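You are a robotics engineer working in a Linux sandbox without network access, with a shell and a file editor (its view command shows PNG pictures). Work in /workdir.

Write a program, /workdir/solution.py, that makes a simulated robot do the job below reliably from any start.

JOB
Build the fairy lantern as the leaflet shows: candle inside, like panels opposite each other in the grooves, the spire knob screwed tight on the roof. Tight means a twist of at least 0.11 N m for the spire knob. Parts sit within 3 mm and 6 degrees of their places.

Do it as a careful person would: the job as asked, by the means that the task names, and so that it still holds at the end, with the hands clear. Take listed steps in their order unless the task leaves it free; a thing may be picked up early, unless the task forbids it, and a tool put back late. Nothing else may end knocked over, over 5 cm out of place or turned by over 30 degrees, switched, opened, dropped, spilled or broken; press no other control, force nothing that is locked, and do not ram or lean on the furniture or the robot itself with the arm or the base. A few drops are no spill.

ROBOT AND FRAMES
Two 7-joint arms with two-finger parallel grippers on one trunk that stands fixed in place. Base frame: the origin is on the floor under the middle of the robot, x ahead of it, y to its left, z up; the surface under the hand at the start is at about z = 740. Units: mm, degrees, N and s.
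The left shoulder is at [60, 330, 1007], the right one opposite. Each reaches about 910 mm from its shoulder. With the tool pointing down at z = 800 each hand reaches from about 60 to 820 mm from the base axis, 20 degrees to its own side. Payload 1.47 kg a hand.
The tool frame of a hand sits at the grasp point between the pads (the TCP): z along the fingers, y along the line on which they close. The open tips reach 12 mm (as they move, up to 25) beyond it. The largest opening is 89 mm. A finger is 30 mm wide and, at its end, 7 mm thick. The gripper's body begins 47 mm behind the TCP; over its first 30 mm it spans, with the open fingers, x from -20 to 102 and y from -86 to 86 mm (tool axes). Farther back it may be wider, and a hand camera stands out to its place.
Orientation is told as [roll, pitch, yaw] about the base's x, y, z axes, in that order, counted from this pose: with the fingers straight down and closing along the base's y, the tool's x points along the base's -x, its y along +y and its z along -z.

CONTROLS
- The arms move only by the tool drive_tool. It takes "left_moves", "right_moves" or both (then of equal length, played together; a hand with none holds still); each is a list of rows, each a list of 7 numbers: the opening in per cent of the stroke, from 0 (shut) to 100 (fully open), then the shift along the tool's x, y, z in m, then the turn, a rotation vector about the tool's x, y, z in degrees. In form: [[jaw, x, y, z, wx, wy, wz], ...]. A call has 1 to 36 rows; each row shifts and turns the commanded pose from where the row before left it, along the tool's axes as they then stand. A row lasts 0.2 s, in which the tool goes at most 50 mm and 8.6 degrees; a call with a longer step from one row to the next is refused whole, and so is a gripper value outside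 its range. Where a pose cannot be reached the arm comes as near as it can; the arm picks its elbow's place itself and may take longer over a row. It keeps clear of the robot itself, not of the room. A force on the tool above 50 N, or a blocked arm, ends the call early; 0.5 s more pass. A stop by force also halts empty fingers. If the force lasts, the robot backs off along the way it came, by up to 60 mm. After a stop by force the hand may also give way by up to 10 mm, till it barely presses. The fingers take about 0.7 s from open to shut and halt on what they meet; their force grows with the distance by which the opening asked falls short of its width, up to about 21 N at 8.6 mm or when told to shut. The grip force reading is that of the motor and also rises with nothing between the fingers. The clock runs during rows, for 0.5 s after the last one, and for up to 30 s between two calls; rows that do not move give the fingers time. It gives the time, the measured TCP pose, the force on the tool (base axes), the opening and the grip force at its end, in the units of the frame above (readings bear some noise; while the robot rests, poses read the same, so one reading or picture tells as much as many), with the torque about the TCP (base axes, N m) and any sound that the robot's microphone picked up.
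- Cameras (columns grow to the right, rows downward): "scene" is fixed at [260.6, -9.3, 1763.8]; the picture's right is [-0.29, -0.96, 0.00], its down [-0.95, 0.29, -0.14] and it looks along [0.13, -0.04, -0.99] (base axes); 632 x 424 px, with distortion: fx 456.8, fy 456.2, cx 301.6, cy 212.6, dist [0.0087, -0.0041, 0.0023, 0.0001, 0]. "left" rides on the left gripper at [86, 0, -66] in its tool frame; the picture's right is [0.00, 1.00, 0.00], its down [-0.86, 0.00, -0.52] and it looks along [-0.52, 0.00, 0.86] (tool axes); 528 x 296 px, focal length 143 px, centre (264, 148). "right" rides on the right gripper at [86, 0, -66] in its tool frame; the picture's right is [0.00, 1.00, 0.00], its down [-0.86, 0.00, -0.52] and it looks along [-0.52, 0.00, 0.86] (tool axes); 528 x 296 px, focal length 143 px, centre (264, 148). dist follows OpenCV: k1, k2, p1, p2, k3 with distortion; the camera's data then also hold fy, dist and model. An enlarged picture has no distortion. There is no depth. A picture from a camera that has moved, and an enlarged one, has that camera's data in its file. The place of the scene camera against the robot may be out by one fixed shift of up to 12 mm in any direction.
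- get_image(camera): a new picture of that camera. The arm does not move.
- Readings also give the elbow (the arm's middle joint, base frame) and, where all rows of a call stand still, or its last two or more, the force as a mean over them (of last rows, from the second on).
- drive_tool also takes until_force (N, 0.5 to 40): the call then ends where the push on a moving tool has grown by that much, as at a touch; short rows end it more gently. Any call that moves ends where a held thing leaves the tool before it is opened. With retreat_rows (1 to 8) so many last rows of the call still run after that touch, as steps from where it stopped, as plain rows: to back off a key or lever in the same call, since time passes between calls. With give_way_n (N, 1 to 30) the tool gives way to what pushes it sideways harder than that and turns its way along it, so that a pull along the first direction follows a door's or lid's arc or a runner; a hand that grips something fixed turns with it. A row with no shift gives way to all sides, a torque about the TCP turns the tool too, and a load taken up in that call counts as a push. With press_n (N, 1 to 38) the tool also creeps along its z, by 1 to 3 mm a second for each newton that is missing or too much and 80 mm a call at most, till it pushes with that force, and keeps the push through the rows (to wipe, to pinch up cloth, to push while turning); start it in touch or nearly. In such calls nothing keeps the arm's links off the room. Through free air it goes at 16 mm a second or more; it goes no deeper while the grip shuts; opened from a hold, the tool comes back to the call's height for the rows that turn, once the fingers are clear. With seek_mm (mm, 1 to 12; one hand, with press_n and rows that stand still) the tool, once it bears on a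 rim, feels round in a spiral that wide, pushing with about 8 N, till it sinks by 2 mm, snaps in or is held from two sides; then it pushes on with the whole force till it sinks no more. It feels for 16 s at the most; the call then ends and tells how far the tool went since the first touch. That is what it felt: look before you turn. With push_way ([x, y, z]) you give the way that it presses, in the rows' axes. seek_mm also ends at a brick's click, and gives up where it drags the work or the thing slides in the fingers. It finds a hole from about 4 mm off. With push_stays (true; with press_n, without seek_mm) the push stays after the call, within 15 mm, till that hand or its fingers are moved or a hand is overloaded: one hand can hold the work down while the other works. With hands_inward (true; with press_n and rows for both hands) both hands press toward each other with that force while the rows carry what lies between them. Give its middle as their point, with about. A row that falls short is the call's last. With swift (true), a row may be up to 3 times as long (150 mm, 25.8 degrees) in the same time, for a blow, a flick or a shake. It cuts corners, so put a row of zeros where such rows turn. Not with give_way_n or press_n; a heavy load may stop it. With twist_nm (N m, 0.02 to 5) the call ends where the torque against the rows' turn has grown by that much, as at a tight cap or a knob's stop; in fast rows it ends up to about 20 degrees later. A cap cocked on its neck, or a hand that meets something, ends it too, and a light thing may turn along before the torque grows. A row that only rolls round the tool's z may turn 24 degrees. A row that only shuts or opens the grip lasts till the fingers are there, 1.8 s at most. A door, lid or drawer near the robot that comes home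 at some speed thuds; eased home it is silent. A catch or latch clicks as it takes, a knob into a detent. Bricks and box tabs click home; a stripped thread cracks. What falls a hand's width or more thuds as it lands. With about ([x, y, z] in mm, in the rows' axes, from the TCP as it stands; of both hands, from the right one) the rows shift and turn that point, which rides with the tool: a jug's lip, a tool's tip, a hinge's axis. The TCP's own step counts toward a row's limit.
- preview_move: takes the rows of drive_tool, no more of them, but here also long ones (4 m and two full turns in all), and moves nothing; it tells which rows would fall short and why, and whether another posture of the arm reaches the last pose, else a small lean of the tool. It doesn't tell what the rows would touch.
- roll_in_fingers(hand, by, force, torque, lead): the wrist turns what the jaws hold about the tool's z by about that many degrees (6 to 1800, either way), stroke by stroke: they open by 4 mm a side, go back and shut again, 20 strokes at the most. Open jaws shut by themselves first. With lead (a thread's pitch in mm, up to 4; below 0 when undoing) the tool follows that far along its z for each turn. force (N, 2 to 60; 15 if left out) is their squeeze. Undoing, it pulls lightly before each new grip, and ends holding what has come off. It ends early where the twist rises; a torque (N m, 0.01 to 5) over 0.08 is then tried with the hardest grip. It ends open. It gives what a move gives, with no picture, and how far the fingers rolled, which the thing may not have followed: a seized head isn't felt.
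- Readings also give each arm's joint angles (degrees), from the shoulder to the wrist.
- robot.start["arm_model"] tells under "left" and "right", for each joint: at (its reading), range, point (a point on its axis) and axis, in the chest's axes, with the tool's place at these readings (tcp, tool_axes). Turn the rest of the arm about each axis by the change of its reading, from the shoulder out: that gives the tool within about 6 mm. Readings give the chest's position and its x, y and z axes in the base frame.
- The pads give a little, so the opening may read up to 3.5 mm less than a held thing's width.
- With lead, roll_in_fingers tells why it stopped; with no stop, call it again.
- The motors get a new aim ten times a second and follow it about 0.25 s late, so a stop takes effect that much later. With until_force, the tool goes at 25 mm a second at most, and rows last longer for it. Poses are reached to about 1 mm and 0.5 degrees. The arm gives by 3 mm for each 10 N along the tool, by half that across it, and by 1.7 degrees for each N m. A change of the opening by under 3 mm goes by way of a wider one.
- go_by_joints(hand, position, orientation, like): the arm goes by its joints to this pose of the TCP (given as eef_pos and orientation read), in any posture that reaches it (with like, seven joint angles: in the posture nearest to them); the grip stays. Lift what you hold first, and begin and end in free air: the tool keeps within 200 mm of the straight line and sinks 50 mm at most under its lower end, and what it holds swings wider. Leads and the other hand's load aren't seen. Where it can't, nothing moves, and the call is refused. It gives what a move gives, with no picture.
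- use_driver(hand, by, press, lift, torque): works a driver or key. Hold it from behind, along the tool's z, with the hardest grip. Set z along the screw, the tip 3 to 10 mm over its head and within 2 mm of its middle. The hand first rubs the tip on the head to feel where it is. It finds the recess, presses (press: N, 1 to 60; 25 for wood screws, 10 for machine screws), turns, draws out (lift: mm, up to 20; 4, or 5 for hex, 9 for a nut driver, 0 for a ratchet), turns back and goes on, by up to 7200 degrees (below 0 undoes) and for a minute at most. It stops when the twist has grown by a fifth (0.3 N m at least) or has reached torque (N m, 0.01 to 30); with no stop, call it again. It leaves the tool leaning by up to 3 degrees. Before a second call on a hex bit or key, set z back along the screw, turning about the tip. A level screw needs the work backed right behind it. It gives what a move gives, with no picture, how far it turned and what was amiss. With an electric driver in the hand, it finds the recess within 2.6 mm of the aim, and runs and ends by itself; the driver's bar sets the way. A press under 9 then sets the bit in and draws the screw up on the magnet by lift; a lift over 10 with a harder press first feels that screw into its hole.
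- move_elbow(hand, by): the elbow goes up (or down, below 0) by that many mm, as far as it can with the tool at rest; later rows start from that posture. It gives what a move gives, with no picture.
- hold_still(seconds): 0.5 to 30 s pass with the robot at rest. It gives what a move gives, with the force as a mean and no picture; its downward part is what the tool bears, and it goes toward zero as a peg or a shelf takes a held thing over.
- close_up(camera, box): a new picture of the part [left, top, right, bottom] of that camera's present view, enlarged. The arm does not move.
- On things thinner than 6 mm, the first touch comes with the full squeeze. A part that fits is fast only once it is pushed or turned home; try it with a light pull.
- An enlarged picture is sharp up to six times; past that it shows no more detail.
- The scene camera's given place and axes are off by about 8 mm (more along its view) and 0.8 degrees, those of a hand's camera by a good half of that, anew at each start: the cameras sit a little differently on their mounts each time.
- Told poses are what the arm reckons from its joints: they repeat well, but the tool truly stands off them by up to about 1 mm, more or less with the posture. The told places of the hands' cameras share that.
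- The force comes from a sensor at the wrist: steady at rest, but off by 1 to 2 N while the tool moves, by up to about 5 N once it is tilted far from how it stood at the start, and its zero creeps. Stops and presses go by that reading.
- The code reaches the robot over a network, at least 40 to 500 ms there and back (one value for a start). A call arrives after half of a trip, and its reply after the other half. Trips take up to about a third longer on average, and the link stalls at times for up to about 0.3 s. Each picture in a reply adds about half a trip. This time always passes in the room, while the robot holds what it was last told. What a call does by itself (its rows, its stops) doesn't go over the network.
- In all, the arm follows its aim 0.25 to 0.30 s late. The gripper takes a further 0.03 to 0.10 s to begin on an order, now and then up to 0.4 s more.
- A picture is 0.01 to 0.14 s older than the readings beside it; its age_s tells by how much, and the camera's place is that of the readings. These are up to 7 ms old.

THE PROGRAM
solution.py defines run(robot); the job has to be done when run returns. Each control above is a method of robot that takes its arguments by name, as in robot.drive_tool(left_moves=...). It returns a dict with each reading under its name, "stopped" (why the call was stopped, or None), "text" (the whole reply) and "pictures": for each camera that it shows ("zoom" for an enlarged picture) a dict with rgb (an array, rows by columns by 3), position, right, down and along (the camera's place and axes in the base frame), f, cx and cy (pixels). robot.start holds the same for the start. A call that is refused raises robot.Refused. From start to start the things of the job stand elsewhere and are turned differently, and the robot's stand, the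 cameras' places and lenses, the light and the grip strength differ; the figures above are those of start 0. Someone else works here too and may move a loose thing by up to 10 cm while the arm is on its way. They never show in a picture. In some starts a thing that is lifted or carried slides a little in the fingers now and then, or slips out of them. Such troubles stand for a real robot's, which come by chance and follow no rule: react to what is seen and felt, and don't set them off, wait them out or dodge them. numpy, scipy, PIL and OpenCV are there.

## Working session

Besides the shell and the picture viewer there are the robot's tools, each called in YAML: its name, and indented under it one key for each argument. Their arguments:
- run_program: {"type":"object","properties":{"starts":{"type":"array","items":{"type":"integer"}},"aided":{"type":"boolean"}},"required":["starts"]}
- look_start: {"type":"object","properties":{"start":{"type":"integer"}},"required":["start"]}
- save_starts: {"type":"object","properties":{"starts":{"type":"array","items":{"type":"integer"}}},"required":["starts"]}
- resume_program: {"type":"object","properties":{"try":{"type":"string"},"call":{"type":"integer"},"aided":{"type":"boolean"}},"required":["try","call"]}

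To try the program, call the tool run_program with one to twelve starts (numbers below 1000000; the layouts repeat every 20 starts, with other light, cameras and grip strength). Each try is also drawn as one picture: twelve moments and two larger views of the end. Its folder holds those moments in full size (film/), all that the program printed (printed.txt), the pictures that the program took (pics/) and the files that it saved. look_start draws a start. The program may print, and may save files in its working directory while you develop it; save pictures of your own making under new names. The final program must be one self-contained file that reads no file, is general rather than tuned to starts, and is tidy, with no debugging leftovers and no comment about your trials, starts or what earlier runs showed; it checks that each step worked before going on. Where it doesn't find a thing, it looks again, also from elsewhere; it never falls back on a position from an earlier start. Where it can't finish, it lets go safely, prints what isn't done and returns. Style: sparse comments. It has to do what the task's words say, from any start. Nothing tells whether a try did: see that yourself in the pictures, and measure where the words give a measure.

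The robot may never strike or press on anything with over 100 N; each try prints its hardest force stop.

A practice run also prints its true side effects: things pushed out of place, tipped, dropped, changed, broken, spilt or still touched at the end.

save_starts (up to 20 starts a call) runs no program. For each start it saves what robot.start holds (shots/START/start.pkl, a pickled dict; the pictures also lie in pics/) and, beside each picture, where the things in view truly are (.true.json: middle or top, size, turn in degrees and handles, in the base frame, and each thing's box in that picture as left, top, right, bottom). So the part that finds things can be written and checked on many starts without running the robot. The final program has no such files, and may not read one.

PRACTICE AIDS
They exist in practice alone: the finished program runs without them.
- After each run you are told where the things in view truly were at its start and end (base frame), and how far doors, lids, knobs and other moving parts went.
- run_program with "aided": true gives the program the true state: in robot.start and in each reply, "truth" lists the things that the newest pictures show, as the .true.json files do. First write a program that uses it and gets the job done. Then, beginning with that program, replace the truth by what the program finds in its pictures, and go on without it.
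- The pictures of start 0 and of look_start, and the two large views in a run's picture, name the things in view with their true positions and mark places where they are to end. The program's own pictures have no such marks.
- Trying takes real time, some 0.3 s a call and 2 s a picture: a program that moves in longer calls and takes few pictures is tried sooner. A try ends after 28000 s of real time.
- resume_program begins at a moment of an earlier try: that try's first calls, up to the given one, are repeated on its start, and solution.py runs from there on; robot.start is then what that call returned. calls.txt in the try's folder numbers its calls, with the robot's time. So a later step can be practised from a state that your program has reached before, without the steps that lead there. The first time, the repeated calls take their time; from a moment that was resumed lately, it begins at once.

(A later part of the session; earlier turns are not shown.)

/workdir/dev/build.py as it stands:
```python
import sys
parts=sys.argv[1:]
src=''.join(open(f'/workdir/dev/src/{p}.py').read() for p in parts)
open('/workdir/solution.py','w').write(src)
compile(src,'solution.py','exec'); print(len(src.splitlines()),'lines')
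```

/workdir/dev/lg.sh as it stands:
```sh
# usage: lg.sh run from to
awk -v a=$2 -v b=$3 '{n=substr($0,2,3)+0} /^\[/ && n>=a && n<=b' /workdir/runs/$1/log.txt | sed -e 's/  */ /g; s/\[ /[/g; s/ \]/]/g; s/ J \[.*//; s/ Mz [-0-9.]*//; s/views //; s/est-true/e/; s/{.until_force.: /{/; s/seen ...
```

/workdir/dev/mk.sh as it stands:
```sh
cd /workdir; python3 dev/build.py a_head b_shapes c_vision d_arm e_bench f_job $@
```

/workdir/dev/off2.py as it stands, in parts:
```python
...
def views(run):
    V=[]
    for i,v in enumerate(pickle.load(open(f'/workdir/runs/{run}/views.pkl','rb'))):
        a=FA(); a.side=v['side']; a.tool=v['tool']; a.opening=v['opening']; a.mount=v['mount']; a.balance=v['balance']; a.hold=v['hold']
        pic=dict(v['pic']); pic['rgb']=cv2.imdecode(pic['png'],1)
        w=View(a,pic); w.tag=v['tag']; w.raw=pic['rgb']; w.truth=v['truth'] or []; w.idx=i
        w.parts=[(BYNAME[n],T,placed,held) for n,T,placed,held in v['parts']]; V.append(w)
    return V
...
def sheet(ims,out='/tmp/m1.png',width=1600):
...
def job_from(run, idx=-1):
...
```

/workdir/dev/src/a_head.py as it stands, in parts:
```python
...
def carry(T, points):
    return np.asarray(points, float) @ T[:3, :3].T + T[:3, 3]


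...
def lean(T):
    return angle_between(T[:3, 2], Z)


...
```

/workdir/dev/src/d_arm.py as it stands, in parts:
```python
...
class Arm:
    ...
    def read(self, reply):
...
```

```bash
cd /workdir; cat dev/src/c_vision.py; cat dev/src/z_debug.py dev/src/z_drop.py dev/src/z_resume.py dev/src/z_cont.py; cat dev/drop.txt dev/cont.txt
```

```text
# ---------------------------------------------------------------- vision

# Middle and spread of log(red / green) and log(blue / green), with the board as neutral.
COLOURS = {
    "green": (-0.02, -0.48, 0.045, 0.12),
    "purple": (0.39, 0.45, 0.10, 0.18),
    "amber": (0.32, -0.82, 0.06, 0.16),
    "tile": (0.35, -0.24, 0.04, 0.06),
    "cream": (0.10, -0.18, 0.025, 0.045),
    "brown": (0.20, -0.13, 0.035, 0.04),
    "wood": (0.21, -0.31, 0.03, 0.055),
    "grey": (0.01, -0.01, 0.03, 0.05),
}
LOOKALIKES = {POST: (POST, ROOF), MOON: (MOON,), STAR: (STAR, KNOB), KNOB: (STAR,)}


def sample(image, pixels):
    flat = pixels.reshape(-1, 2).astype(np.float32)
    grid = np.resize(flat, (len(flat) // 1024 + 1, 1024, 2))
    values = cv2.remap(image, grid, None, cv2.INTER_LINEAR, borderMode=cv2.BORDER_REPLICATE)
    return values.reshape(-1, *image.shape[2:])[:len(flat)].reshape(*pixels.shape[:-1], *image.shape[2:])


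class View:
    """A hand camera's picture, placed by the tool's pose and the arm's present calibration."""

    def __init__(self, arm, picture):
        self.arm, self.tool, self.fingers = arm, arm.tool, fingers(round(arm.opening))
        self.f, self.centre = picture["f"], np.array([picture["cx"], picture["cy"]]) - 0.5
        self.rgb = cv2.GaussianBlur(picture["rgb"].astype(np.float32), (0, 0), 0.7)
        self.size = np.array(self.rgb.shape[1::-1])
        self.maps = {}

    @property
    def pose(self):
        return self.tool @ self.arm.mount

    def project(self, points):
        seen = carry(inv(self.pose), points)
        return seen[..., :2] / np.maximum(seen[..., 2:], 1) * self.f + self.centre

    def shows(self, points, others=()):
        """Whether the points are in the picture and hidden neither by the fingers nor by the others."""
        pixels = self.project(points)
        clear = ((pixels > 3) & (pixels < self.size - 4)).all(-1)
        for shape, T in [(self.fingers, self.tool), *others]:
            clear[clear] = ~shape.blocks(carry(inv(T), self.pose[:3, 3]), carry(inv(T), points[clear]))
        return clear

    def chroma(self):
        logs = np.log(self.rgb * self.arm.balance.astype(np.float32) + 5)
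        return logs[..., 0] - logs[..., 1], logs[..., 2] - logs[..., 1]

    def map(self, colours):
        """For each pixel, how likely it has one of the colours."""
        key = colours, tuple(self.arm.balance)
        if key not in self.maps:
            u, v = self.chroma()
            likes = {name: (1 + (((u - a) / da) ** 2 + ((v - b) / db) ** 2) / 6) ** -4
                     for name, (a, b, da, db) in COLOURS.items()}
            likes["cream"] *= np.clip((self.rgb[..., 0] - 45) / 40, 0, 1) ** 2
            likes["glare"] = 5 * np.clip((self.rgb[..., 0] - 238) / 12, 0, 1) * np.clip((u - v - 0.03) / 0.04, 0, 1)
            self.maps[key] = sum(likes[name] for name in colours) / (sum(likes.values()) + 0.003)
        return self.maps[key]

    def signs(self, kind):
        """For each pixel, how much it looks like the kind. A post is told from the base by its dark grooves."""
        if kind is not POST:
            return self.map(kind.main_colours)
        size = 1 + 2 * int(np.ceil(3.5 * self.f / (self.pose[2, 3] - TABLE_Z)))
        closed = cv2.morphologyEx(self.rgb[..., 1], cv2.MORPH_CLOSE, np.ones((size, size)))
        dark = cv2.dilate((closed - self.rgb[..., 1]) / (closed + 8), np.ones((size, size)))
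        return self.map(kind.main_colours) * np.clip(dark / 0.3 - 0.2, 0, 1)


class Edges:
    """A part's expected edges in a view, with the picture's edges found across each of them."""

    def __init__(self, kind, T, view, spread, others, sunk):
        eye = carry(inv(T), view.pose[:3, 3])
        sight, across, faces = kind.edges_from(eye)
        keep = (faces == 1) | ((faces == 2) & kind.is_crease & (kind.is_mark | (spread < 1.5)))
        keep &= kind.point[:, 2] >= sunk
        near = kind.point + 0.1 * across - 0.6 * sight
        keep[keep] = ~kind.blocks(eye, near[keep])
        keep[keep] = view.shows(carry(T, near[keep]), others)
        point, across, sight = kind.point[keep], across[keep], sight[keep]
        self.view, self.point, self.across = view, carry(T, point), across @ T[:3, :3].T
        self.outer = ~kind.blocks(eye, point + across + 300 * sight) | kind.is_mark[keep]
        pixel = view.project(self.point)
        way = view.project(self.point + 0.1 * self.across) * 10 - pixel * 10
        scale = norm(way)[:, None]
        self.length = kind.length[keep] * norm(np.cross(kind.tangent[keep], sight))
        self.weight = self.length * np.where(self.outer, 1, 0.3) / (8 + 20 / scale[:, 0] ** 2)
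        self.spread = np.maximum(spread, 0.7 / scale)
        step = np.maximum(self.spread / 3.5, 0.6 / scale)
        offsets = np.arange(-12, 13) * step

        def along(image, at):
            return sample(image, pixel[:, None] + at[..., None] * way[:, None])

        profile = along(view.rgb, offsets)
        slope = norm(profile[:, 2:] - profile[:, :-2])
        before, here, after = slope[:, :-2], slope[:, 1:-1], slope[:, 2:]
        peak = (here > before) & (here >= after)
        self.offset = offsets[:, 2:-2] + step * peak * (after - before) / np.maximum(
            2 * (2 * here - before - after), 1e-6)
        contrast = here / (norm(profile[:, 2:-2]) + 40) * np.maximum(1, 1 / (step * scale))
        gap = np.maximum(1.2 * step, 2 / scale)
        inside = along(view.map(kind.colours), self.offset - gap)
        outside = along(view.map(kind.colours), self.offset + gap) * ~kind.is_mark[keep, None]
        self.merit = (peak * contrast ** 2 / (contrast ** 2 + 0.08 ** 2) * (0.03 + inside)
                      * (1 - 0.8 * outside * self.outer[:, None]))

    def match(self, moved):
        """How sure each sample is of an edge, and that edge's offset, once the samples have moved so far."""
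        share = self.merit * np.exp(-0.5 * ((self.offset - moved[:, None]) / self.spread) ** 2)
        total = share.sum(1)
        return total / (total + 0.1), (share * self.offset).sum(1) / (total + 1e-9)

    def slopes(self, frame):
        """How the samples move across their edges with a shift and a turn along the frame's axes."""
        arm, across = carry(inv(frame), self.point), self.across @ frame[:3, :3]
        return np.c_[across, np.radians(np.cross(arm, across))]


class Fit:
    """Fits a part's pose to the edges in some views.

    The pose may leave the guess by about `freedom` (mm and degrees, along the frame's axes); the search
    begins `begin` away from it. The lowest `sunk` mm of the part are taken as hidden. `riders` are the kinds
    and places of parts that move with it. With `calibrate`, the camera's mount is fitted too. `score` is the
    share of the outline that was found, `seen` its length.
    """

    def __init__(self, kind, guess, views, freedom, frame=None, others=(), sunk=0.0, riders=(),
                 begin=np.zeros(6), spread=5.0, calibrate=False):
        frame = guess @ pose(kind.middle) if frame is None else frame
        stiffness = np.r_[freedom, [5, 5, 5, 0.35, 0.35, 0.35] if calibrate else [1e-4] * 6] ** -2.0
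        stiffness[5] *= 1 if kind.symmetry else 1e6
        state, mount = np.r_[begin, np.zeros(6)], views[0].arm.mount

        def placed():
            return frame @ pose(state[:3], rot(state[3:6])) @ inv(frame) @ guess

        for spread in np.geomspace(spread, 0.35, 2 + round(2 * np.log(spread / 0.35))):
            group = [(kind, placed())] + [(rider, placed() @ place) for rider, place in riders]
            found = [Edges(*member, view, spread, [*others, *group[:k], *group[k + 1:]], sunk)
                     for view in views for k, member in enumerate(group)]
            slopes = [np.c_[e.slopes(frame @ pose(state[:3])), -e.slopes(e.view.pose)] for e in found]
            change = np.zeros(12)
            for _ in range(5):
                matrix, vector = np.diag(stiffness), -stiffness * state
                for edges, J in zip(found, slopes):
                    sure, offset = edges.match(J @ change)
                    weighted = J.T * (sure * edges.weight / max(1, spread) ** 2)
                    matrix, vector = matrix + weighted @ J, vector + weighted @ offset
                change = np.linalg.solve(matrix, vector)
            turn = rotvec(rot(change[3:6]) @ rot(state[3:6]))
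            state += change
            state[3:6] = turn
            if calibrate:
                views[0].arm.mount = mount @ pose(state[6:9], rot(state[9:]))
        self.guess, self.pose, self.moved = guess, placed(), state[:6]
        matched, outline = [], []
        for edges, J in zip(found, slopes):
            edges.spread = np.maximum(edges.spread, 0.6)
            matched.append(edges.match(J @ change)[0] @ (edges.length * edges.outer))
            outline.append(edges.length @ edges.outer)
        matched, outline = np.reshape([matched, outline], (2, len(views), -1)).sum(2)
        self.scores, self.seen = matched / (outline + 3), sum(outline)
        self.score = sum(matched) / (self.seen + 15)


KICKS = np.array([(1, 0, 0, 0, 1, 1), (0, 1, 0, -1, 0, -1), (0, 0, 1, 1, -1, 0)])


def best_fit(kind, guesses, views, freedom, **options):
    """The best fit from several guesses, shaken to get off edges that only look right."""
    best = max((Fit(kind, guess, views, freedom, **options) for guess in guesses), key=lambda fit: fit.score)
    options["spread"] = 1.4
    for kick in np.r_[KICKS, -KICKS] * np.minimum(freedom, 2.0):
        trial = Fit(kind, best.guess, views, freedom, begin=best.moved + kick, **options)
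        if trial.score > best.score + 0.01:
            best = trial
    return best


def search(kind, views, rests, region, known):
    """Likely poses of a part, best first, by the contrast of its colours across its rough outline.

    Each rest is a pose that the part may have, wherever it is in the region (x0, x1, y0, y1).
    Known parts that look alike are blanked out.
    """
    step = np.clip(kind.rough.radius / 8, 3.5, 8)
    grid = np.mgrid[region[0]:region[1]:step, region[2]:region[3]:step].reshape(2, -1).T
    maps = [view.signs(kind).copy() for view in views]
    for (other, T), (view, colour) in itertools.product(known, zip(views, maps)):
        if other in LOOKALIKES.get(kind, ()) and view.shows(carry(T, other.corners)).any():
            cv2.fillConvexPoly(colour, cv2.convexHull(view.project(carry(T, other.corners)).round().astype(np.int32)), 0)
    nearby = [cv2.dilate(cv2.blur(m, (3, 3)), np.ones((int(2 * step),) * 2)) for m in maps]
    ranked = []
    for rest in rests:
        middles = np.c_[grid, np.full(len(grid), carry(rest, kind.rough.middle)[2])]
        shown = np.array([view.shows(middles) for view in views])
        hits = np.array([sample(m, view.project(middles)) for m, view in zip(nearby, views)])
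        likely = (hits * shown).sum(0) > 0.45 * shown.sum(0)
        origins, shown = middles[likely] - rest[:3, :3] @ kind.rough.middle, shown[:, likely]
        total = np.zeros(len(origins))
        for view, colour, here in zip(views, maps, shown):
            if here.any():
                eyes = (view.pose[:3, 3] - origins[here]) @ rest[:3, :3]
                sight, across, faces = kind.rough.edges_from(eyes[:, None])
                length = (faces == 1) * kind.rough.length * np.sqrt(1.001 - dot(sight, kind.rough.tangent) ** 2)
                which, edge = np.nonzero(length)
                point = origins[here][which] + kind.rough.point[edge] @ rest[:3, :3].T
                gap = 0.8 * step * across[which, edge] @ rest[:3, :3].T
                contrast = sample(colour, view.project(point - gap)) - sample(colour, view.project(point + gap))
                total[here] += np.bincount(which, contrast * length[which, edge]) / length.sum(1)
        total /= shown.sum(0) + 0.5
        ranked += [(total[i], pose(origins[i], rest[:3, :3])) for i in np.argsort(-total)[:150] if total[i] > 0.08]
    return apart(sorted(ranked, key=lambda entry: -entry[0]), kind, 22)


def apart(ranked, kind, distance):
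    """The (score, pose) pairs that are not within that distance of an earlier one."""
    kept = []
    for score, T in ranked:
        if all(norm(carry(T, kind.middle) - carry(other, kind.middle)) > distance for _, other in kept):
            kept.append((score, T))
    return kept


# ================================================================ DEBUG TAIL
import pickle, time, traceback, sys
np.set_printoptions(precision=1, suppress=True, linewidth=200)
LOG = []; DATA = []; STATE = dict(t=0, calls=0, truth=[], tag='', job=None)
def log(*a):
    LOG.append(f"[{STATE['calls']:3d} {STATE['t']:5.0f}] " + ' '.join(str(x) for x in a))
class Spy:
    def __init__(s, r): s._r = r; s.start = r.start; s.Refused = r.Refused
    def __getattr__(s, name):
        f = getattr(s._r, name)
        def g(**k):
            STATE['calls'] += 1
            try: r = f(**k)
            except s._r.Refused as e:
                log('REFUSED', name, str(e)[:300]); raise
            STATE['t'] = r.get('t', STATE['t'])
            if r.get('truth') is not None and r.get('pictures'): STATE['truth'] = r['truth']
            if r.get('stopped') and not any(w in r['stopped'] for w in ('as much as was asked', 'it sank and bears', 'torque grew')): log('STOP', name, r['stopped'][:200])
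            snd = [l for l in r['text'].split('\n') if 'sound' in l.lower() or 'heard' in l.lower()]
            if snd: log('SOUND', snd)
            return r
        return g
_vi = View.__init__
def _init(s, arm, pic):
    _vi(s, arm, pic); s.idx = len(DATA); s.truth = STATE['truth']
    j = STATE['job']; j.others()
    DATA.append(dict(side=arm.side, tool=arm.tool, pic={k: pic[k] for k in ('f', 'cx', 'cy')} | dict(png=cv2.imencode('.png', pic['rgb'])[1]), opening=arm.opening, tag=STATE['tag'],
                     mount=arm.mount.copy(), balance=arm.balance.copy(), truth=STATE['truth'], hold=arm.hold if arm.load else None,
                     parts=[(p.kind.name, p.pose.copy(), p.place is not None, p is arm.load) for p in j.parts]))
View.__init__ = _init
def vs_truth(kind, T):
    c = carry(T, kind.middle); best = None
    for t in STATE['truth'] or []:
        if kind.name.split()[0] in t['name'] and 'centre' in t:
            d = c - t['centre']
            if best is None or norm(d) < norm(best[0]): best = (d, t)
    return '' if best is None else f"| est-true {best[0]} tilt {best[1]['tilt']} yaw {best[1]['yaw']}"
def desc(kind, T): return f"{carry(T, kind.middle)} lean {lean(T):.1f} yaw {heading(T[:3, 0]):.1f} {vs_truth(kind, T)}"
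def tooldesc(a): return f"{a.side} tcp {a.tool[:3, 3]} yaw {yaw_and_tip(a.tool)[0]:.0f} tip {yaw_and_tip(a.tool)[1][:2]} w {a.opening} F {a.force} Mz {a.moment[2]} J {a.joints.round().astype(int)}"
def wrap_method(cls, name, after=None, tag=False):
    f = getattr(cls, name)
    def g(s, *a, **k):
        old = STATE['tag']
        if tag: STATE['tag'] = name
        c0 = time.process_time()
        try: r = f(s, *a, **k)
        except Trouble as e:
            if not getattr(e, 'logged', 0): log('TROUBLE in', name, ':', e); e.logged = 1
            raise
        finally: STATE['tag'] = old
        if after:
            m = after(s, r, *a, **k)
            if m: log(name, m, f'cpu {time.process_time() - c0:.1f}' if time.process_time() - c0 > 3 else '')
        return r
    setattr(cls, name, g)
def fitlog(f, kind, views):
    log('   fit', kind.name, 'views', [v.idx for v in views], 'sc', f'{f.score:.2f}', np.round(f.scores * 100).astype(int), f'seen {f.seen:.0f} moved', f.moved, desc(kind, f.pose))
DEPTH = [0]
_fi = Fit.__init__
def _finit(s, kind, guess, views, *a, **k):
    _fi(s, kind, guess, views, *a, **k)
    if not DEPTH[0] and not (k.get('frame') is not None) and STATE['tag'] != 'review': fitlog(s, kind, views)
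Fit.__init__ = _finit
_bf = best_fit
def best_fit(kind, guesses, views, *a, **k):
    DEPTH[0] += 1
    try: f = _bf(kind, guesses, views, *a, **k)
    finally: DEPTH[0] -= 1
    if len(views) < 5 and STATE['tag'] not in ('take_stock', 'review', 'find_again'): fitlog(f, kind, views)
    return f
wrap_method(Job, 'plan', lambda s, p, *a: p.arm and f"{p.part.kind.name} cost {p.cost:.1f} {p.arm.side} at {p.part.middle} pitch {round(angle_between(p.grasp[:3, 2], -Z) * (1 if p.grasp[2, 0] > -1e-6 else -1))} w {p.grip.width:.0f}{'' if p.direct else ' relay'} -> {p.place[:3, 3]}")
wrap_method(Job, 'take_stock', lambda s, r, *a: ''.join(f"\n      {p.kind.name} {p.middle} lean {lean(p.pose):.0f}" for p in s.parts), True)
wrap_method(Job, 'calibrate', lambda s, r, arm, *a: f"{arm.side} {(inv(MOUNT) @ arm.mount)[:3, 3]} {rotvec(inv(MOUNT) @ arm.mount)} bal {arm.balance.round(2).tolist()}", True)
wrap_method(Job, 'seize', lambda s, r, arm, *a: tooldesc(arm), True)
wrap_method(Job, 'fetch', None, True)
wrap_method(Job, 'hand_over', lambda s, r, arm: 'done', True)
wrap_method(Job, 'put', lambda s, r, arm, place: f"dz {(arm.tool @ arm.hold)[2, 3] - (s.base.pose @ place)[2, 3]:.1f} " + tooldesc(arm), True)
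wrap_method(Job, 'inspect', lambda s, r, arm, part, place: 'ok', True)
wrap_method(Job, 'find_again', lambda s, r, part, *a: desc(part.kind, part.pose), True)
for n in ('review', 'examine', 'survey', 'screw', 'set_down', 'cross'): wrap_method(Job, n, None, n != 'cross')
wrap_method(Job, 'track_load', lambda s, r, arm, *a, **k: f'slid {arm.load.pose[2, 3] - (arm.tool @ arm.hold)[2, 3]:.1f} ' + desc(arm.load.kind, arm.tool @ arm.hold))
wrap_method(Job, 'twist', lambda s, r, arm: f'{r:.2f} ' + tooldesc(arm))
_mv = Arm.move
def _move(s, *goals, **k):
    r = _mv(s, *goals, **k)
    if not r and s.off(goals[-1]) > 8: log('MISSED', goals[-1][:3, 3], f'yaw {yaw_and_tip(goals[-1])[0]:.0f}', tooldesc(s))
    return r
Arm.move = _move
_dr = Arm.drive
def _drive(s, rows, **o):
    r = _dr(s, rows, **o)
    if (o and STATE['tag'] != 'seize') or (o and r): log('   drive', len(rows), {k: v for k, v in o.items() if k != 'push_way'}, 'STOPPED' if r else '', tooldesc(s))
    return r
Arm.drive = _drive
_ji = Job.__init__
def _jinit(s, robot): STATE['job'] = s; _ji(s, robot)
Job.__init__ = _jinit
_run = run
def run(robot):
    try: _run(Spy(robot))
    except Exception:
        log(traceback.format_exc()); print(traceback.format_exc()[-700:])
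    print(f"t {STATE['t']:.0f} calls {STATE['calls']} cpu {time.process_time():.0f}")
    open('log.txt', 'w').write('\n'.join(LOG) + '\n')
    pickle.dump(DATA, open('views.pkl', 'wb'))


# ================================================================ FORCED DROPS (development only)
import random
DROP = dict(armed=False, rng=None, plan=None, count=collections.Counter())
WHICH = lambda rng: {('post', rng.randint(1, 4)), (rng.choice(['moon panel', 'star panel']), rng.randint(1, 2)), (rng.choice(['candle', 'roof', 'spire knob']), 1)}
_put = Job.put
def _put2(s, arm, place):
    if DROP['rng'] is None:
        DROP['rng'] = random.Random(int(abs(arm.mount).sum() * 1e6)); DROP['plan'] = eval(open('/workdir/dev/drop.txt').read())(DROP['rng']); log('NOTE plan', DROP['plan'])
    n = arm.load.kind.name; DROP['count'][n] += 1
    DROP['armed'] = (n, DROP['count'][n]) in DROP['plan']
    return _put(s, arm, place)
Job.put = _put2
_dr2 = Arm.drive
def _drive2(s, rows, **o):
    if s.load and DROP['armed'] and len(rows) > 5 and not o:
        DROP['armed'] = False; k = DROP['rng'].randrange(0, len(rows) - 3)
        _dr2(s, rows[:k] + [[min(100, (s.width + 14) / STROKE * 100)] + r[1:] for r in rows[k:k + 3]] + [s.row()] * 3)
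        s.aim = s.tool; log('NOTE forced drop', s.load.kind.name, f'row {k} of {len(rows)}', (s.tool @ s.hold)[:3, 3]); return 'dropped'
    return _dr2(s, rows, **o)
Arm.drive = _drive2


# ================================================================ RESUME HELPERS
BYNAME = {k.name: k for k in (BASE, POST, MOON, STAR, CANDLE, KNOB, ROOF)}
def restore(robot, run_name, idx):
    """A Job as it stood at view idx of an earlier run."""
    first = pickle.load(open(f"/workdir/shots/{int(run_name.split('start')[1]) % 20}/start.pkl", 'rb'))
    robot.start = dict(first, **{k: v for k, v in robot.start.items() if k != 'pictures'})
    D = pickle.load(open(f'/workdir/runs/{run_name}/views.pkl', 'rb')); J = Job(robot); d = D[idx]
    J.parts = [Part(BYNAME[n], T) for n, T, placed, held in d['parts']]; J.base = J.parts[0]; J.board_z = 751.0
    for arm in J.arms:
        last = [v for v in D[:idx + 1] if v['side'] == arm.side][-1]; arm.mount, arm.balance = last['mount'], last['balance']
        arm.parked = arm.off(J.parking(arm)) < 20
    for p, (n, T, placed, held) in zip(J.parts, d['parts']):
        if placed: p.place = min(STEPS[p.kind], key=lambda q: norm((J.base.pose @ q)[:3, 3] - T[:3, 3]))
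        if held:
            arm = J.arms[d['side'] == 'right']; arm.load, arm.hold, arm.width, arm.jaw = p, d['hold'], arm.opening, 0
    V = []
    for v in D[:6]:
        arm = J.arms[v['side'] == 'right']; keep = arm.tool, arm.opening; arm.tool, arm.opening = v['tool'], v['opening']
        w = View.__new__(View); _vi(w, arm, dict(v['pic'], rgb=cv2.imdecode(v['pic']['png'], 1))); V.append(w); arm.tool, arm.opening = keep
    J.board = find_board(V, J.base.pose); J.fixtures.append(J.board)
    keep = J.parts; J.parts = [Part(BYNAME[n], T) for n, T, _, _ in D[min(i for i, v in enumerate(D) if len(v['parts']) > 3)]['parts']]
    J.fixtures += J.racks(); J.parts = keep
    return J

def _run(robot):
    name, idx = open('/workdir/dev/cont.txt').read().split()
    J = restore(robot, name, int(idx)); J.explore = lambda: None
    try: J.build(); print('The lantern is built.')
    except (Trouble, robot.Refused) as t: print('Stopped', t)
    J.finish()
lambda rng: {('spire knob', k) for k in (1,2,3,4)}
020_start400 33
```

```bash
cd /workdir; cp -r dev/src dev/src_v30; echo "020_start400 33" > dev/cont.txt; echo "lambda rng: {('spire knob', k) for k in (1,2,3,4)}" > dev/drop.txt; sh dev/mk.sh z_debug z_drop z_resume z_cont; ls runs | tail -20; sh dev/lg.sh 023_start400 0 1000 2>/dev/null | tail -40
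```

```text
1733 lines
024_start502
024_start504
024_start507
024_start509
024_start510
024_start513
024_start514
024_start515
025_start514
026_start514
027_start506
027_start512
027_start514
027_start516
027_start517
027_start518
027_start519
028_start514
029_start514
030_start514
[0 0] plan spire knob cost 11.0 right at [474.6 -333 770.4] pitch 0 w 27 -> [0 0 180] 
[4 912] fit spire knob [0, 1] sc 0.74 [75 79] moved [0.1 -0.3 -0.7 -0.2 0 -0] [474.7 -333.3 769.7] lean 0.2 yaw -0.0 | e [-0.3 -0.3 -0.3] tilt 0 yaw -38.0
[4 912] plan spire knob cost 11.2 right at [474.7 -333.3 769.7] pitch 0 w 27 -> [0 0 180] 
[6 916] fit spire knob [0, 1, 2] sc 0.74 [75 79 73] moved [-0 0.1 -0 -0 -0 -0] [474.7 -333.2 769.7] lean 0.0 yaw -0.0 | e [-0.3 -0.2 -0.3] tilt 0 yaw -38.0
[9 923] seize right tcp [475.7 -333.1 777.2] yaw -90 tip [-0 -0.1] w 26.7 F [-0.2 -0.4 -0.4]
[10 925] NOTE plan {('spire knob', 1), ('spire knob', 2), ('spire knob', 3), ('spire knob', 4)}
[11 932] SOUND ['heard: thud']
[11 932] NOTE forced drop spire knob row 19 of 24 [445.2 -14.4 952.4]
[11 932] TROUBLE in cross : a spire knob slipped out of the fingers
[19 946] find_again [391.2 -90.9 771.7] lean 1.7 yaw -0.0 | e [5.2 -1.9 10.7] tilt 118 yaw -20.0 cpu 8.2
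[19 946] plan spire knob cost 147.6 right at [391.2 -90.9 771.7] pitch -30 w 27 relay -> [0 0 180] cpu 3.3
[25 970] fit spire knob [6, 7] sc 0.60 [68 56] moved [-1 -0.3 0.2 0.7 -4.3 0] [390.2 -91.2 771.9] lean 6.1 yaw -0.1 | e [4.2 -2.2 10.9] tilt 118 yaw -20.0
[25 970] fit spire knob [6, 7] sc 0.70 [76 70] moved [-7.9 2 1.9 -29.4 -38.8 0] [384.4 -88.6 760.9] lean 115.4 yaw -153.8 | e [-1.6 0.4 -0.1] tilt 118 yaw -20.0
[25 970] TROUBLE in plan : a spire knob lies where no hand can take it
[33 985] find_again [383.7 -87.9 760.8] lean 111.0 yaw 115.4 | e [-2.3 1.1 -0.2] tilt 118 yaw -20.0 cpu 11.9
[33 985] TROUBLE in plan : a spire knob lies where no hand can take it
[41 1012] find_again [383.2 -88 760.9] lean 112.3 yaw 119.3 | e [-2.8 1 -0.1] tilt 118 yaw -20.0 cpu 8.7
[41 1012] TROUBLE in plan : a spire knob lies where no hand can take it
[49 1034] find_again [383.6 -88 761.3] lean 112.2 yaw -114.4 | e [-2.4 1 0.3] tilt 118 yaw -20.0 cpu 8.5
[49 1034] TROUBLE in plan : a spire knob lies where no hand can take it
[57 1057] find_again [383.8 -88.3 760.6] lean 116.0 yaw 123.3 | e [-2.2 0.7 -0.4] tilt 118 yaw -20.0 cpu 11.7
[57 1057] TROUBLE in plan : a spire knob lies where no hand can take it
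[65 1083] find_again [384.9 -88.7 761.7] lean 118.0 yaw -113.6 | e [-1.1 0.3 0.7] tilt 118 yaw -20.0 cpu 8.6
[65 1083] TROUBLE in plan : a spire knob lies where no hand can take it
[73 1108] find_again [383.6 -88.3 761] lean 115.1 yaw -113.0 | e [-2.4 0.7 -0] tilt 118 yaw -20.0 cpu 9.4
[73 1108] TROUBLE in plan : a spire knob lies where no hand can take it
[81 1131] find_again [383.5 -87.9 760.7] lean 109.9 yaw 114.0 | e [-2.5 1.1 -0.3] tilt 118 yaw -20.0 cpu 9.7
[81 1131] TROUBLE in plan : a spire knob lies where no hand can take it
[89 1156] find_again [383.4 -88.7 761.3] lean 113.6 yaw 121.2 | e [-2.6 0.3 0.3] tilt 118 yaw -20.0 cpu 10.4
[89 1156] TROUBLE in plan : a spire knob lies where no hand can take it
[97 1180] find_again [384 -88.1 761.2] lean 113.0 yaw -114.8 | e [-2 0.9 0.2] tilt 118 yaw -20.0 cpu 8.6
[97 1180] TROUBLE in plan : a spire knob lies where no hand can take it
```

resume_program:
  try: "020_start400"
  call: 384
  aided: true

```text
start 400: the program ran to its end; ended at 1485 s after 195 calls; force stops 0; side effects: none; picture: runs/031_start400/film.png
truly, at the start (base frame, mm): electric candle middle [289.0, -199.0, 777.0], turned -52.0 degrees; grooved post middle [330.0, 145.0, 813.0], turned -90.0 degrees; grooved post middle [400.0, 145.0, 813.0], turned -90.0 degrees; grooved post middle [470.0, 145.0, 813.0], turned -90.0 degrees; grooved post middle [540.0, 145.0, 813.0], turned -90.0 degrees; moon panel middle [327.0, 247.0, 803.0], turned -90.0 degrees; star panel middle [397.0, 247.0, 803.0], turned -90.0 degrees; moon panel middle [537.0, 247.0, 803.0], turned -90.0 degrees; star panel middle [467.0, 247.0, 803.0], turned -90.0 degrees; lantern roof middle [531.0, -205.0, 785.0], turned 75.0 degrees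; spire knob middle [475.0, -333.0, 770.0], turned -38.0 degrees; lantern base middle [445.0, -15.0, 761.0], turned -90.0 degrees; lantern project board middle [435.0, -15.0, 754.0], turned -90.0 degrees; purple t-shirt middle [625.0, 494.0, 775.0], its own corners (two of the hem, then the upper outer ends) [[668.0, 494.0, 745.0], [625.0, 510.0, 745.0], [576.0, 574.0, 745.0], [636.0, 388.0, 747.0]], the middle of its top edge [575.0, 469.0, 745.0], 20% lying open; shirt basket middle [620.0, 490.0, 765.0], turned -90.0 degrees; lantern leaflet middle [774.0, 67.0, 873.0], turned -82.0 degrees
truly, at the end (base frame, mm): grooved post middle [489.0, 27.0, 821.0], turned -90.0 degrees; grooved post middle [402.0, -57.0, 821.0], turned -1.0 degrees; grooved post middle [488.0, -58.0, 821.0], turned 88.0 degrees; grooved post middle [403.0, 29.0, 821.0], turned -91.0 degrees; moon panel middle [489.0, -16.0, 820.0], turned 89.0 degrees; star panel middle [446.0, 29.0, 820.0], turned -1.0 degrees; moon panel middle [402.0, -14.0, 820.0], turned -91.0 degrees; star panel middle [444.0, -58.0, 820.0], turned -1.0 degrees; lantern roof middle [445.0, -15.0, 905.0], turned -92.0 degrees; spire knob middle [445.0, -15.0, 950.0], turned -89.0 degrees; green t-shirt middle [615.0, -524.0, 775.0], its own corners (two of the hem, then the upper outer ends) [[572.0, -524.0, 745.0], [615.0, -540.0, 745.0], [664.0, -604.0, 745.0], [604.0, -418.0, 747.0]], the middle of its top edge [665.0, -499.0, 745.0], 20% lying open; shirt basket middle [620.0, -520.0, 765.0], turned -90.0 degrees; purple t-shirt middle [625.0, 494.0, 775.0], its own corners (two of the hem, then the upper outer ends) [[668.0, 494.0, 745.0], [625.0, 510.0, 745.0], [576.0, 574.0, 745.0], [636.0, 388.0, 747.0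]], the middle of its top edge [575.0, 469.0, 745.0], 20% lying open; shirt basket middle [620.0, 490.0, 765.0], turned -90.0 degrees
Trying again: a spire knob slipped out of the fingers.
Trying again: a spire knob slipped out of the fingers.
Trying again: a spire knob slipped out of the fingers.
Trying again: a spire knob slipped out of the fingers.
The lantern is built.
t 1485 calls 195 cpu 82
```

```bash
cd /workdir; sh dev/lg.sh 031_start400 0 1000 170 | grep -v " fit " | head -120
```

```text
[0 0] plan spire knob cost 11.0 right at [474.6 -333 770.4] pitch 0 w 27 -> [0 0 180] 
[4 912] plan spire knob cost 10.9 right at [474.9 -332.8 770.6] pitch 0 w 27 -> [0 0 180] 
[9 924] seize right tcp [475.5 -332.1 778.4] yaw -90 tip [-0.1 -0.1] w 26.7 F [-0.4 -0.6 -0.1]
[10 926] NOTE plan {('spire knob', 1), ('spire knob', 2), ('spire knob', 3), ('spire knob', 4)}
[11 929] STOP drive_tool stopped in row 15 (right hand): the held thing left the tool; the commanded pose is now the measured one
[11 929] SOUND ['heard: thud']
[11 929] NOTE forced drop spire knob row 19 of 24 [460.2 -168.6 951.9]
[11 929] TROUBLE in cross : a spire knob slipped out of the fingers
[19 943] find_again [456.6 -230.2 769.8] lean 0.4 yaw -0.0 | e [-0.4 -0.2 -0.2] tilt 0 yaw 2.0 cpu 10.9
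[19 943] plan spire knob cost 21.7 right at [456.6 -230.2 769.8] pitch 0 w 27 -> [0 0 180] 
[23 964] plan spire knob cost 21.8 right at [456.4 -229.8 770.3] pitch 0 w 27 -> [0 0 180] 
[28 978] seize right tcp [456.3 -229.9 777.8] yaw -90 tip [-0.2 0] w 26.7 F [-0.5 0.2 -0.8]
[30 983] NOTE forced drop spire knob row 2 of 22 [455.7 -213 891.1]
[30 983] TROUBLE in cross : a spire knob slipped out of the fingers
[36 993] find_again [458.6 -228.3 770.8] lean 0.9 yaw 0.0 | e [-0.4 -0.3 0.8] tilt 0 yaw 4.0 cpu 11.8
[36 993] plan spire knob cost 26.7 left at [458.6 -228.3 770.8] pitch 0 w 27 -> [0 0 180] 
[44 1027] plan spire knob cost 26.0 left at [458.7 -228.4 769.7] pitch 0 w 27 -> [0 0 180] 
[50 1047] seize left tcp [458.3 -228.3 777.9] yaw -90 tip [0.1 -0.1] w 26.7 F [0.1 0 0.3]
[52 1052] NOTE forced drop spire knob row 2 of 21 [457 -211.1 889.8]
[52 1052] TROUBLE in cross : a spire knob slipped out of the fingers
[53 1054] MISSED [457 -210.8 1038.4] yaw -88 left tcp [457.2 -210.2 1020.9] yaw -88 tip [-0.2 -0.1] w 0.0 F [-0.3 -0.2 -0.1]
[61 1072] find_again [457.5 -226.5 770.6] lean 0.9 yaw -0.0 | e [-0.5 0.5 0.6] tilt 0 yaw 9.0 cpu 12.6
[61 1072] plan spire knob cost 32.0 left at [457.5 -226.5 770.6] pitch 0 w 27 -> [0 0 180] 
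[69 1107] plan spire knob cost 30.9 left at [457.3 -226.2 770.6] pitch 0 w 27 -> [0 0 180] 
[75 1127] seize left tcp [457.3 -226.2 778.1] yaw -120 tip [0.1 -0.3] w 26.7 F [-0.1 -0.1 -0.1]
[77 1131] STOP drive_tool stopped in row 9 (left hand): the held thing left the tool; the commanded pose is now the measured one
[77 1131] SOUND ['heard: thud']
[77 1131] NOTE forced drop spire knob row 11 of 20 [454.3 -182.2 910.7]
[77 1131] TROUBLE in cross : a spire knob slipped out of the fingers
[86 1151] find_again [500.4 -256.2 760.7] lean 116.5 yaw 71.8 | e [0.4 -0.2 -0.3] tilt 118 yaw 79.0 cpu 14.0
[86 1151] plan spire knob cost 212.3 right at [500.4 -256.2 760.7] pitch 90 w 27 relay -> [0 0 180] 
[92 1178] plan spire knob cost 214.9 right at [500.2 -256.5 760.1] pitch 90 w 27 relay -> [0 0 180] cpu 3.0
[97 1195] seize right tcp [508.7 -261.7 780.2] yaw 147 tip [14.6 22.5] w 26.4 F [0.1 -1.7 4.3]
[100 1206] drive 8 {4} STOPPED right tcp [289.1 120.3 790.2] yaw -180 tip [-0 -78] w 26.1 F [0.1 -0.4 -0.5]
[102 1210] plan spire knob cost 54.4 right at [310.6 120.3 785.4] pitch 0 w 27 -> [0 0 180] 
[108 1223] plan spire knob cost 73.0 left at [300.7 111.5 773.6] pitch 0 w 27 -> [0 0 180] 
[115 1243] seize left tcp [298.3 107.8 780.2] yaw 62 tip [31.2 -16.5] w 26.1 F [-1.1 -0.1 0.9]
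[119 1255] track_load slid 0.1 [444.4 -14.3 971.4] lean 0.2 yaw 108.0 | e [0.4 -0.3 0.4] tilt 1 yaw -87.0 
[121 1259] drive 6 {6.0} STOPPED left tcp [445.5 -14.2 965.2] yaw -72 tip [-0.2 0.2] w 26.1 F [0.2 -0.5 -0.5]
[121 1259] put dz 7.3 left tcp [445.5 -14.2 965.2] yaw -72 tip [-0.2 0.2] w 26.1 F [0.2 -0.5 -0.5]
[122 1260] twist 0.01 left tcp [445.4 -14.2 965.2] yaw -72 tip [-0.2 0.2] w 26.1 F [0.1 -0.5 -0.5]
[124 1274] drive 39 {'twist_nm': 0.06} left tcp [445.2 -14.4 965.1] yaw -12 tip [-0.1 0.2] w 26.1 F [-0.4 -0.3 -1.7]
[129 1288] twist 0.00 left tcp [445.4 -14.3 965.4] yaw -72 tip [0 0] w 26.4 F [-0.3 -0.4 -0.2]
[131 1299] drive 39 {'twist_nm': 0.06} left tcp [445 -14.8 964.6] yaw -12 tip [-0 -0.1] w 26.4 F [-0.9 0.3 3]
[136 1313] twist 0.00 left tcp [444.9 -14.4 962.3] yaw -72 tip [-0.1 0.1] w 26.4 F [0.2 0 -0.4]
[138 1325] drive 39 {'twist_nm': 0.06} left tcp [444.6 -14 962.1] yaw -12 tip [0.1 -0] w 26.4 F [-0.3 -0.3 -0.5]
[143 1339] twist 0.00 left tcp [445 -14.2 962.3] yaw -72 tip [-0.2 0.2] w 26.4 F [-0.3 -0.4 -0.4]
[145 1352] drive 39 {'twist_nm': 0.06} left tcp [444.8 -14.6 961.5] yaw -12 tip [0.1 -0.1] w 26.4 F [0 0.2 -0.3]
[150 1366] twist 0.02 left tcp [445.1 -14.3 960.8] yaw -72 tip [0.1 0.3] w 26.4 F [-0.3 -0.3 -0.3]
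[152 1377] drive 39 {'twist_nm': 0.06} left tcp [445.5 -14.6 961.5] yaw -12 tip [0 0.1] w 26.4 F [-0.4 -0.2 -0.6]
[157 1392] twist 0.00 left tcp [445.3 -14.6 960.6] yaw -72 tip [0.1 0.1] w 26.4 F [-0.6 -0.4 -0.5]
[159 1406] drive 39 {'twist_nm': 0.06} left tcp [444.3 -14.6 959.9] yaw -12 tip [-0.1 -0.1] w 26.4 F [-0.3 -0.2 -0.3]
[164 1420] twist 0.01 left tcp [444.3 -14.4 959.1] yaw -72 tip [0.1 0.1] w 26.4 F [0 -0.1 -0.1]
[166 1430] drive 39 {'twist_nm': 0.06} left tcp [445.3 -14.7 958.4] yaw -12 tip [-0 -0.1] w 26.4 F [-0.7 -0.3 -0.3]
[171 1444] twist 0.02 left tcp [445.2 -14.5 958.8] yaw -72 tip [0.2 0.1] w 26.7 F [-0.5 -0.3 -0.4]
[172 1447] drive 39 {'twist_nm': 0.06} STOPPED left tcp [445.3 -14.5 958.8] yaw -119 tip [-0.2 0.1] w 26.7 F [-0.3 -0.3 0.7]
[174 1450] twist 0.07 left tcp [445.5 -14.7 958.9] yaw -123 tip [-0.1 -0] w 26.7 F [-0.6 -0.3 2]
[176 1452] twist 0.10 left tcp [445.3 -15.1 959] yaw -127 tip [-0.3 -0.2] w 26.7 F [-0.7 -0.1 3.5]
[178 1455] twist 0.13 left tcp [445.5 -15.2 958.9] yaw -131 tip [-0.1 -0] w 26.7 F [-0.5 -0.2 2.9]
[180 1458] twist 0.14 left tcp [445.8 -14.6 958.9] yaw -134 tip [-0.1 -0] w 26.7 F [-0.7 -0.4 3.3]
[182 1460] twist 0.15 left tcp [445.8 -14.6 958.9] yaw -138 tip [-0.1 0] w 26.7 F [-0.6 -0.4 3.2]
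[184 1463] twist 0.18 left tcp [445.7 -14.6 958.9] yaw -143 tip [-0.1 0] w 26.7 F [-0.7 -0.2 3.3]
[186 1466] twist 0.29 left tcp [446 -14.6 959] yaw -146 tip [-0.2 -0] w 26.7 F [-0.3 -0.1 3.2]
[193 1477] inspect ok 
```

```bash
cd /workdir; sh dev/lg.sh 031_start400 85 120 200
```

```text
[86 1151] find_again [500.4 -256.2 760.7] lean 116.5 yaw 71.8 | e [0.4 -0.2 -0.3] tilt 118 yaw 79.0 cpu 14.0
[86 1151] plan spire knob cost 212.3 right at [500.4 -256.2 760.7] pitch 90 w 27 relay -> [0 0 180] 
[92 1178] fit spire knob [24, 25] sc 0.73 [79 73] moved [-0 -0.7 0.4 0.2 0.7 0] [500.2 -256.5 760.1] lean 117.0 yaw 72.5 | e [0.2 -0.5 -0.9] tilt 118 yaw 79.0
[92 1178] plan spire knob cost 214.9 right at [500.2 -256.5 760.1] pitch 90 w 27 relay -> [0 0 180] cpu 3.0
[94 1188] fit spire knob [24, 25, 26] sc 0.73 [78 71 73] moved [-0.4 0.3 -0.4 0.2 0.1 -0] [500.3 -256.2 760.6] lean 117.2 yaw 147.3 | e [0.3 -0.2 -0.4] tilt 118 yaw 79.0
[97 1195] seize right tcp [508.7 -261.7 780.2] yaw 147 tip [14.6 22.5] w 26.4 F [0.1 -1.7 4.3]
[100 1206] drive 8 {4} STOPPED right tcp [289.1 120.3 790.2] yaw -180 tip [-0 -78] w 26.1 F [0.1 -0.4 -0.5]
[102 1210] plan spire knob cost 54.4 right at [310.6 120.3 785.4] pitch 0 w 27 -> [0 0 180] 
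[108 1223] fit spire knob [27, 28] sc 0.63 [66 66] moved [-0.5 -1.9 -10.9 -4.5 6.7 -0.1] [307.8 118.3 774.9] lean 19.6 yaw -0.4 | e [6.8 6.3 1.9] tilt 36 yaw 43.0
[108 1223] fit spire knob [27, 28] sc 0.81 [82 85] moved [-9 -11.7 -5.5 -2.8 -15.6 0] [300.7 111.5 773.6] lean 35.4 yaw -8.8 | e [-0.3 -0.5 0.6] tilt 36 yaw 43.0
[108 1223] plan spire knob cost 73.0 left at [300.7 111.5 773.6] pitch 0 w 27 -> [0 0 180] 
[112 1236] fit spire knob [27, 28, 29] sc 0.79 [81 85 74] moved [0 0.2 0 0.2 0.1 0] [300.9 111.4 773.6] lean 35.5 yaw -117.7 | e [-0.1 -0.6 0.6] tilt 36 yaw 43.0
[115 1243] seize left tcp [298.3 107.8 780.2] yaw 62 tip [31.2 -16.5] w 26.1 F [-1.1 -0.1 0.9]
[119 1255] track_load slid 0.1 [444.4 -14.3 971.4] lean 0.2 yaw 108.0 | e [0.4 -0.3 0.4] tilt 1 yaw -87.0 
[119 1255] fit base [30] sc 0.77 [79] moved [0.4 0.2 -0.1 -0 -0 0.1] [445 -14.4 760.9] lean 0.0 yaw 0.1 | e [0 0.6 -0.1] tilt 0 yaw -90.0
```

```bash
cd /workdir; cat dev/off2.py; cat dev/lg.sh; cat dev/summ.py
```

```text
"""offline helpers for job runs"""
import pickle,sys,time,json,glob
for f in ('a_head','b_shapes','c_vision','d_arm','e_bench','f_job'):
    exec(compile(open(f'/workdir/dev/src/{f}.py').read(),f,'exec'))
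np.set_printoptions(precision=1,suppress=True,linewidth=170)
BYNAME={k.name:k for k in (BASE,POST,MOON,STAR,CANDLE,KNOB,ROOF)}
class FA: pass
def views(run):
    V=[]
    for i,v in enumerate(pickle.load(open(f'/workdir/runs/{run}/views.pkl','rb'))):
        a=FA(); a.side=v['side']; a.tool=v['tool']; a.opening=v['opening']; a.mount=v['mount']; a.balance=v['balance']; a.hold=v['hold']
        pic=dict(v['pic']); pic['rgb']=cv2.imdecode(pic['png'],1)
        w=View(a,pic); w.tag=v['tag']; w.raw=pic['rgb']; w.truth=v['truth'] or []; w.idx=i
        w.parts=[(BYNAME[n],T,placed,held) for n,T,placed,held in v['parts']]; V.append(w)
    return V
def truth_of(view,kind,near):
    c=[t for t in view.truth if kind.name.split()[0] in t['name'] and 'centre' in t]
    return min(c,key=lambda t:norm(np.array(t['centre'])-near)) if c else None
def overlay(view,items,s=2,crop=True,others=(),sunk=0):
    im=cv2.resize(view.raw,None,fx=s,fy=s,interpolation=cv2.INTER_CUBIC); P=[]
    for kind,T in items:
        e=Edges(kind,T,view,0.6,[o for o in others if o[1] is not T],sunk); sure,_=e.match(np.zeros(len(e.point)))
        for p,o,q in zip((view.project(e.point)+.5)*s-.5,e.outer,sure):
            c=((0,255,255) if o else (60,120,255)) if q>.5 else ((255,0,0) if o else (255,0,255))
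            cv2.circle(im,(int(round(p[0]*16)),int(round(p[1]*16))),10,c,-1,cv2.LINE_AA,4); P.append(p)
    if crop and P:
        P=np.array(P); a=np.maximum(P.min(0)-25,0).astype(int); b=(P.max(0)+25).astype(int); im=im[a[1]:b[1],a[0]:b[0]]
    return im
def sheet(ims,out='/tmp/m1.png',width=1600):
    rows=[[]];x=0
    for i in ims:
        if x+i.shape[1]>width and rows[-1]: rows.append([]);x=0
        rows[-1].append(i);x+=i.shape[1]+2
    H=sum(max(i.shape[0] for i in r)+2 for r in rows); W=max(sum(i.shape[1]+2 for i in r) for r in rows)
    M=np.zeros((H,W,3),np.uint8);y=0
    for r in rows:
        x=0
        for i in r: M[y:y+i.shape[0],x:x+i.shape[1]]=i; x+=i.shape[1]+2
        y+=max(i.shape[0] for i in r)+2
    cv2.imwrite(out,M[...,::-1])
class FakeRobot:
    def __init__(s,n=0): s.start=pickle.load(open(f'/workdir/shots/{n}/start.pkl','rb'))
def job_from(run, idx=-1):
    V=views(run); n=int(run.split('start')[1])%20; J=Job(FakeRobot(n))
    J.parts=[Part(k,T) for k,T,placed,held in V[idx].parts]; J.base=J.parts[0]; J.board_z=J.base.pose[2,3]
    for v in V[:6]:
        w=[u for u in V if u.arm.side==v.arm.side][-1]; v.arm.mount=w.arm.mount; v.arm.balance=w.arm.balance
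    J.board=find_board(V[:6],J.base.pose); J.fixtures.append(J.board)
    for p,(k,T,pl,h) in zip(J.parts,V[idx].parts):
        if pl: p.place=min(STEPS[k],key=lambda q:norm((J.base.pose@q)[:3,3]-T[:3,3]))
    first=[v for v in V if len(v.parts)>3]
    if first:
        keep=J.parts; J.parts=[Part(k,T) for k,T,pl,h in first[0].parts]; J.fixtures+=J.racks(); J.parts=keep
    return J,V
# usage: lg.sh run from to
awk -v a=$2 -v b=$3 '{n=substr($0,2,3)+0} /^\[/ && n>=a && n<=b' /workdir/runs/$1/log.txt | sed -e 's/  */ /g; s/\[ /[/g; s/ \]/]/g; s/ J \[.*//; s/ Mz [-0-9.]*//; s/views //; s/est-true/e/; s/{.until_force.: /{/; s/seen [0-9]* //; s/ panel//; s/\. / /g; s/\.\]/]/g' | cut -c1-${4:-170}
import sys,re,glob
for d in sys.argv[1:]:
  for run in sorted(glob.glob(f'/workdir/runs/{d}*')):
    L=open(run+'/log.txt').read().split('\n'); print('==',run.split('/')[-1], open(run+'/printed.txt').read().strip().split('\n')[-2:][0][:100]); line=''
    for l in L:
        t=l[12:] if l.startswith('[') else l
        if re.match(r'(TROUBLE|STOP|REFUSED|MISSED|Traceback|find_again|NOTE|hand_over)',t) or 'Error' in l or ('SOUND' in t and 'thud' not in t): 
            if line: print('  ',line); line=''
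            print('  ',re.sub(r' +',' ',l)[:190])
        elif t.startswith('plan'):
            m=re.match(r'plan (.*) cost (\S+) (\w+) at .* pitch (-?\d+)',t); plan=f"{m[1][:4]}/{m[3][0]}{'/p'+m[4] if m[4]!='0' else ''}{'/c%.0f'%float(m[2]) if float(m[2])>40 else ''}"; n=0; slid=''
            if 'relay' in t and 'relay' not in line[-8:]: line+=f' {plan} relay'
        elif "until_force" in t and t.strip().startswith("drive"): n+=1
        elif "press_n" in t: plan+="+p"
        elif t.startswith('track_load') and float(t.split()[2])>2: slid+=f" sl{float(t.split()[2]):.0f}"
        elif t.startswith('put'):
            dz=float(t.split()[2]); line+=f" {plan}{' x%d'%n if n>1 else ''}{slid}{' dz%.0f'%dz if abs(dz)>1.5 else ''};"
    print('  ',line, L[-2][:12])
```

```bash
cd /workdir; cat > /tmp/t1.py <<'E'
exec(open('/workdir/dev/off2.py').read())
J,V=job_from('020_start400',33)
for s,T in J.fixtures: 
    c=carry(T,s.corners); print(c.min(0),c.max(0))
first=[v for v in V if len(v.parts)>3][0]; print(first.idx,[(k.name,T[:3,3],lean(T)) for k,T,_,_ in first.parts])
W=views('031_start400')
sheet([cv2.resize(W[i].raw,None,fx=1.3,fy=1.3) for i in (27,28,29)])
E
python3 /tmp/t1.py
```

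```text
[ -4.2 265.8 740. ] [ 123.8  393.8 1080. ]
[  -4.2 -394.2  740. ] [ 123.8 -266.2 1080. ]
[-104.  -64.  740.] [  24.   64. 1080.]
[ 277. -199.  735.] [593.  311.  751.1]
[383.8 -76.7 746.1] [507.3  46.8 762.1]
[351.4 -62.2 746.1] [487.1 293.9 768.1]
0 [('base', array([445.5, -15. , 751.3]), np.float64(0.03791383371092964)), ('roof', array([ 530.1, -204.4,  750.3]), np.float64(0.21690191671381534)), ('post', array([487.9, -57.6, 761.3]), np.float64(0.03791383371092964)), ('post', array([403.2,  27.7, 761.3]), np.float64(0.03791383371092964)), ('post', array([488.2,  27.4, 761.2]), np.float64(0.03791383371092964)), ('post', array([402.9, -57.3, 761.3]), np.float64(0.03791383371092964)), ('moon panel', array([403. , -14.8, 771.3]), np.float64(0.03791383371092964)), ('moon panel', array([370.4, 171.4, 750.9]), np.float64(0.0)), ('star panel', array([468.1, 246. , 754.5]), np.float64(2.2432059645933062)), ('star panel', array([397.7, 246.5, 755.4]), np.float64(1.9432782809768585)), ('spire knob', array([ 473.5, -333.2,  750.1]), np.float64(4.4293193566516)), ('candle', array([445.5, -15. , 765.3]), np.float64(0.03791383371092964))]
```

```bash
cd /workdir; ls runs | grep -E "start(400|0|100)$"; sed -i "s|keep = J.parts; J.parts = \[Part(BYNAME\[n\], T) for n, T, _, _ in D\[min(i for i, v in enumerate(D) if len(v\['parts'\]) > 3)\]\['parts'\]\]|import glob; D = pickle.load(open(min(glob.glob('/workdir/runs/*_' + run_name.split('_')[1] + '/views.pkl')), 'rb'))\n    keep = J.parts; J.parts = [Part(BYNAME[n], T) for n, T, _, _ in D[min(i for i, v in enumerate(D) if len(v['parts']) > 3)]['parts']]|" dev/src/z_resume.py; tail -5 dev/src/z_resume.py; echo "lambda rng: {('spire knob', k) for k in (1,)}" > dev/drop.txt; sh dev/mk.sh z_debug z_drop z_resume z_cont
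```

```text
002_start0
003_start0
004_start0
005_start0
006_start0
007_start0
010_start0
011_start100
013_start100
019_start400
020_start400
022_start400
023_start400
031_start400
    J.board = find_board(V, J.base.pose); J.fixtures.append(J.board)
    import glob; D = pickle.load(open(min(glob.glob('/workdir/runs/*_' + run_name.split('_')[1] + '/views.pkl')), 'rb'))
    keep = J.parts; J.parts = [Part(BYNAME[n], T) for n, T, _, _ in D[min(i for i, v in enumerate(D) if len(v['parts']) > 3)]['parts']]
    J.fixtures += J.racks(); J.parts = keep
    return J
1734 lines
```

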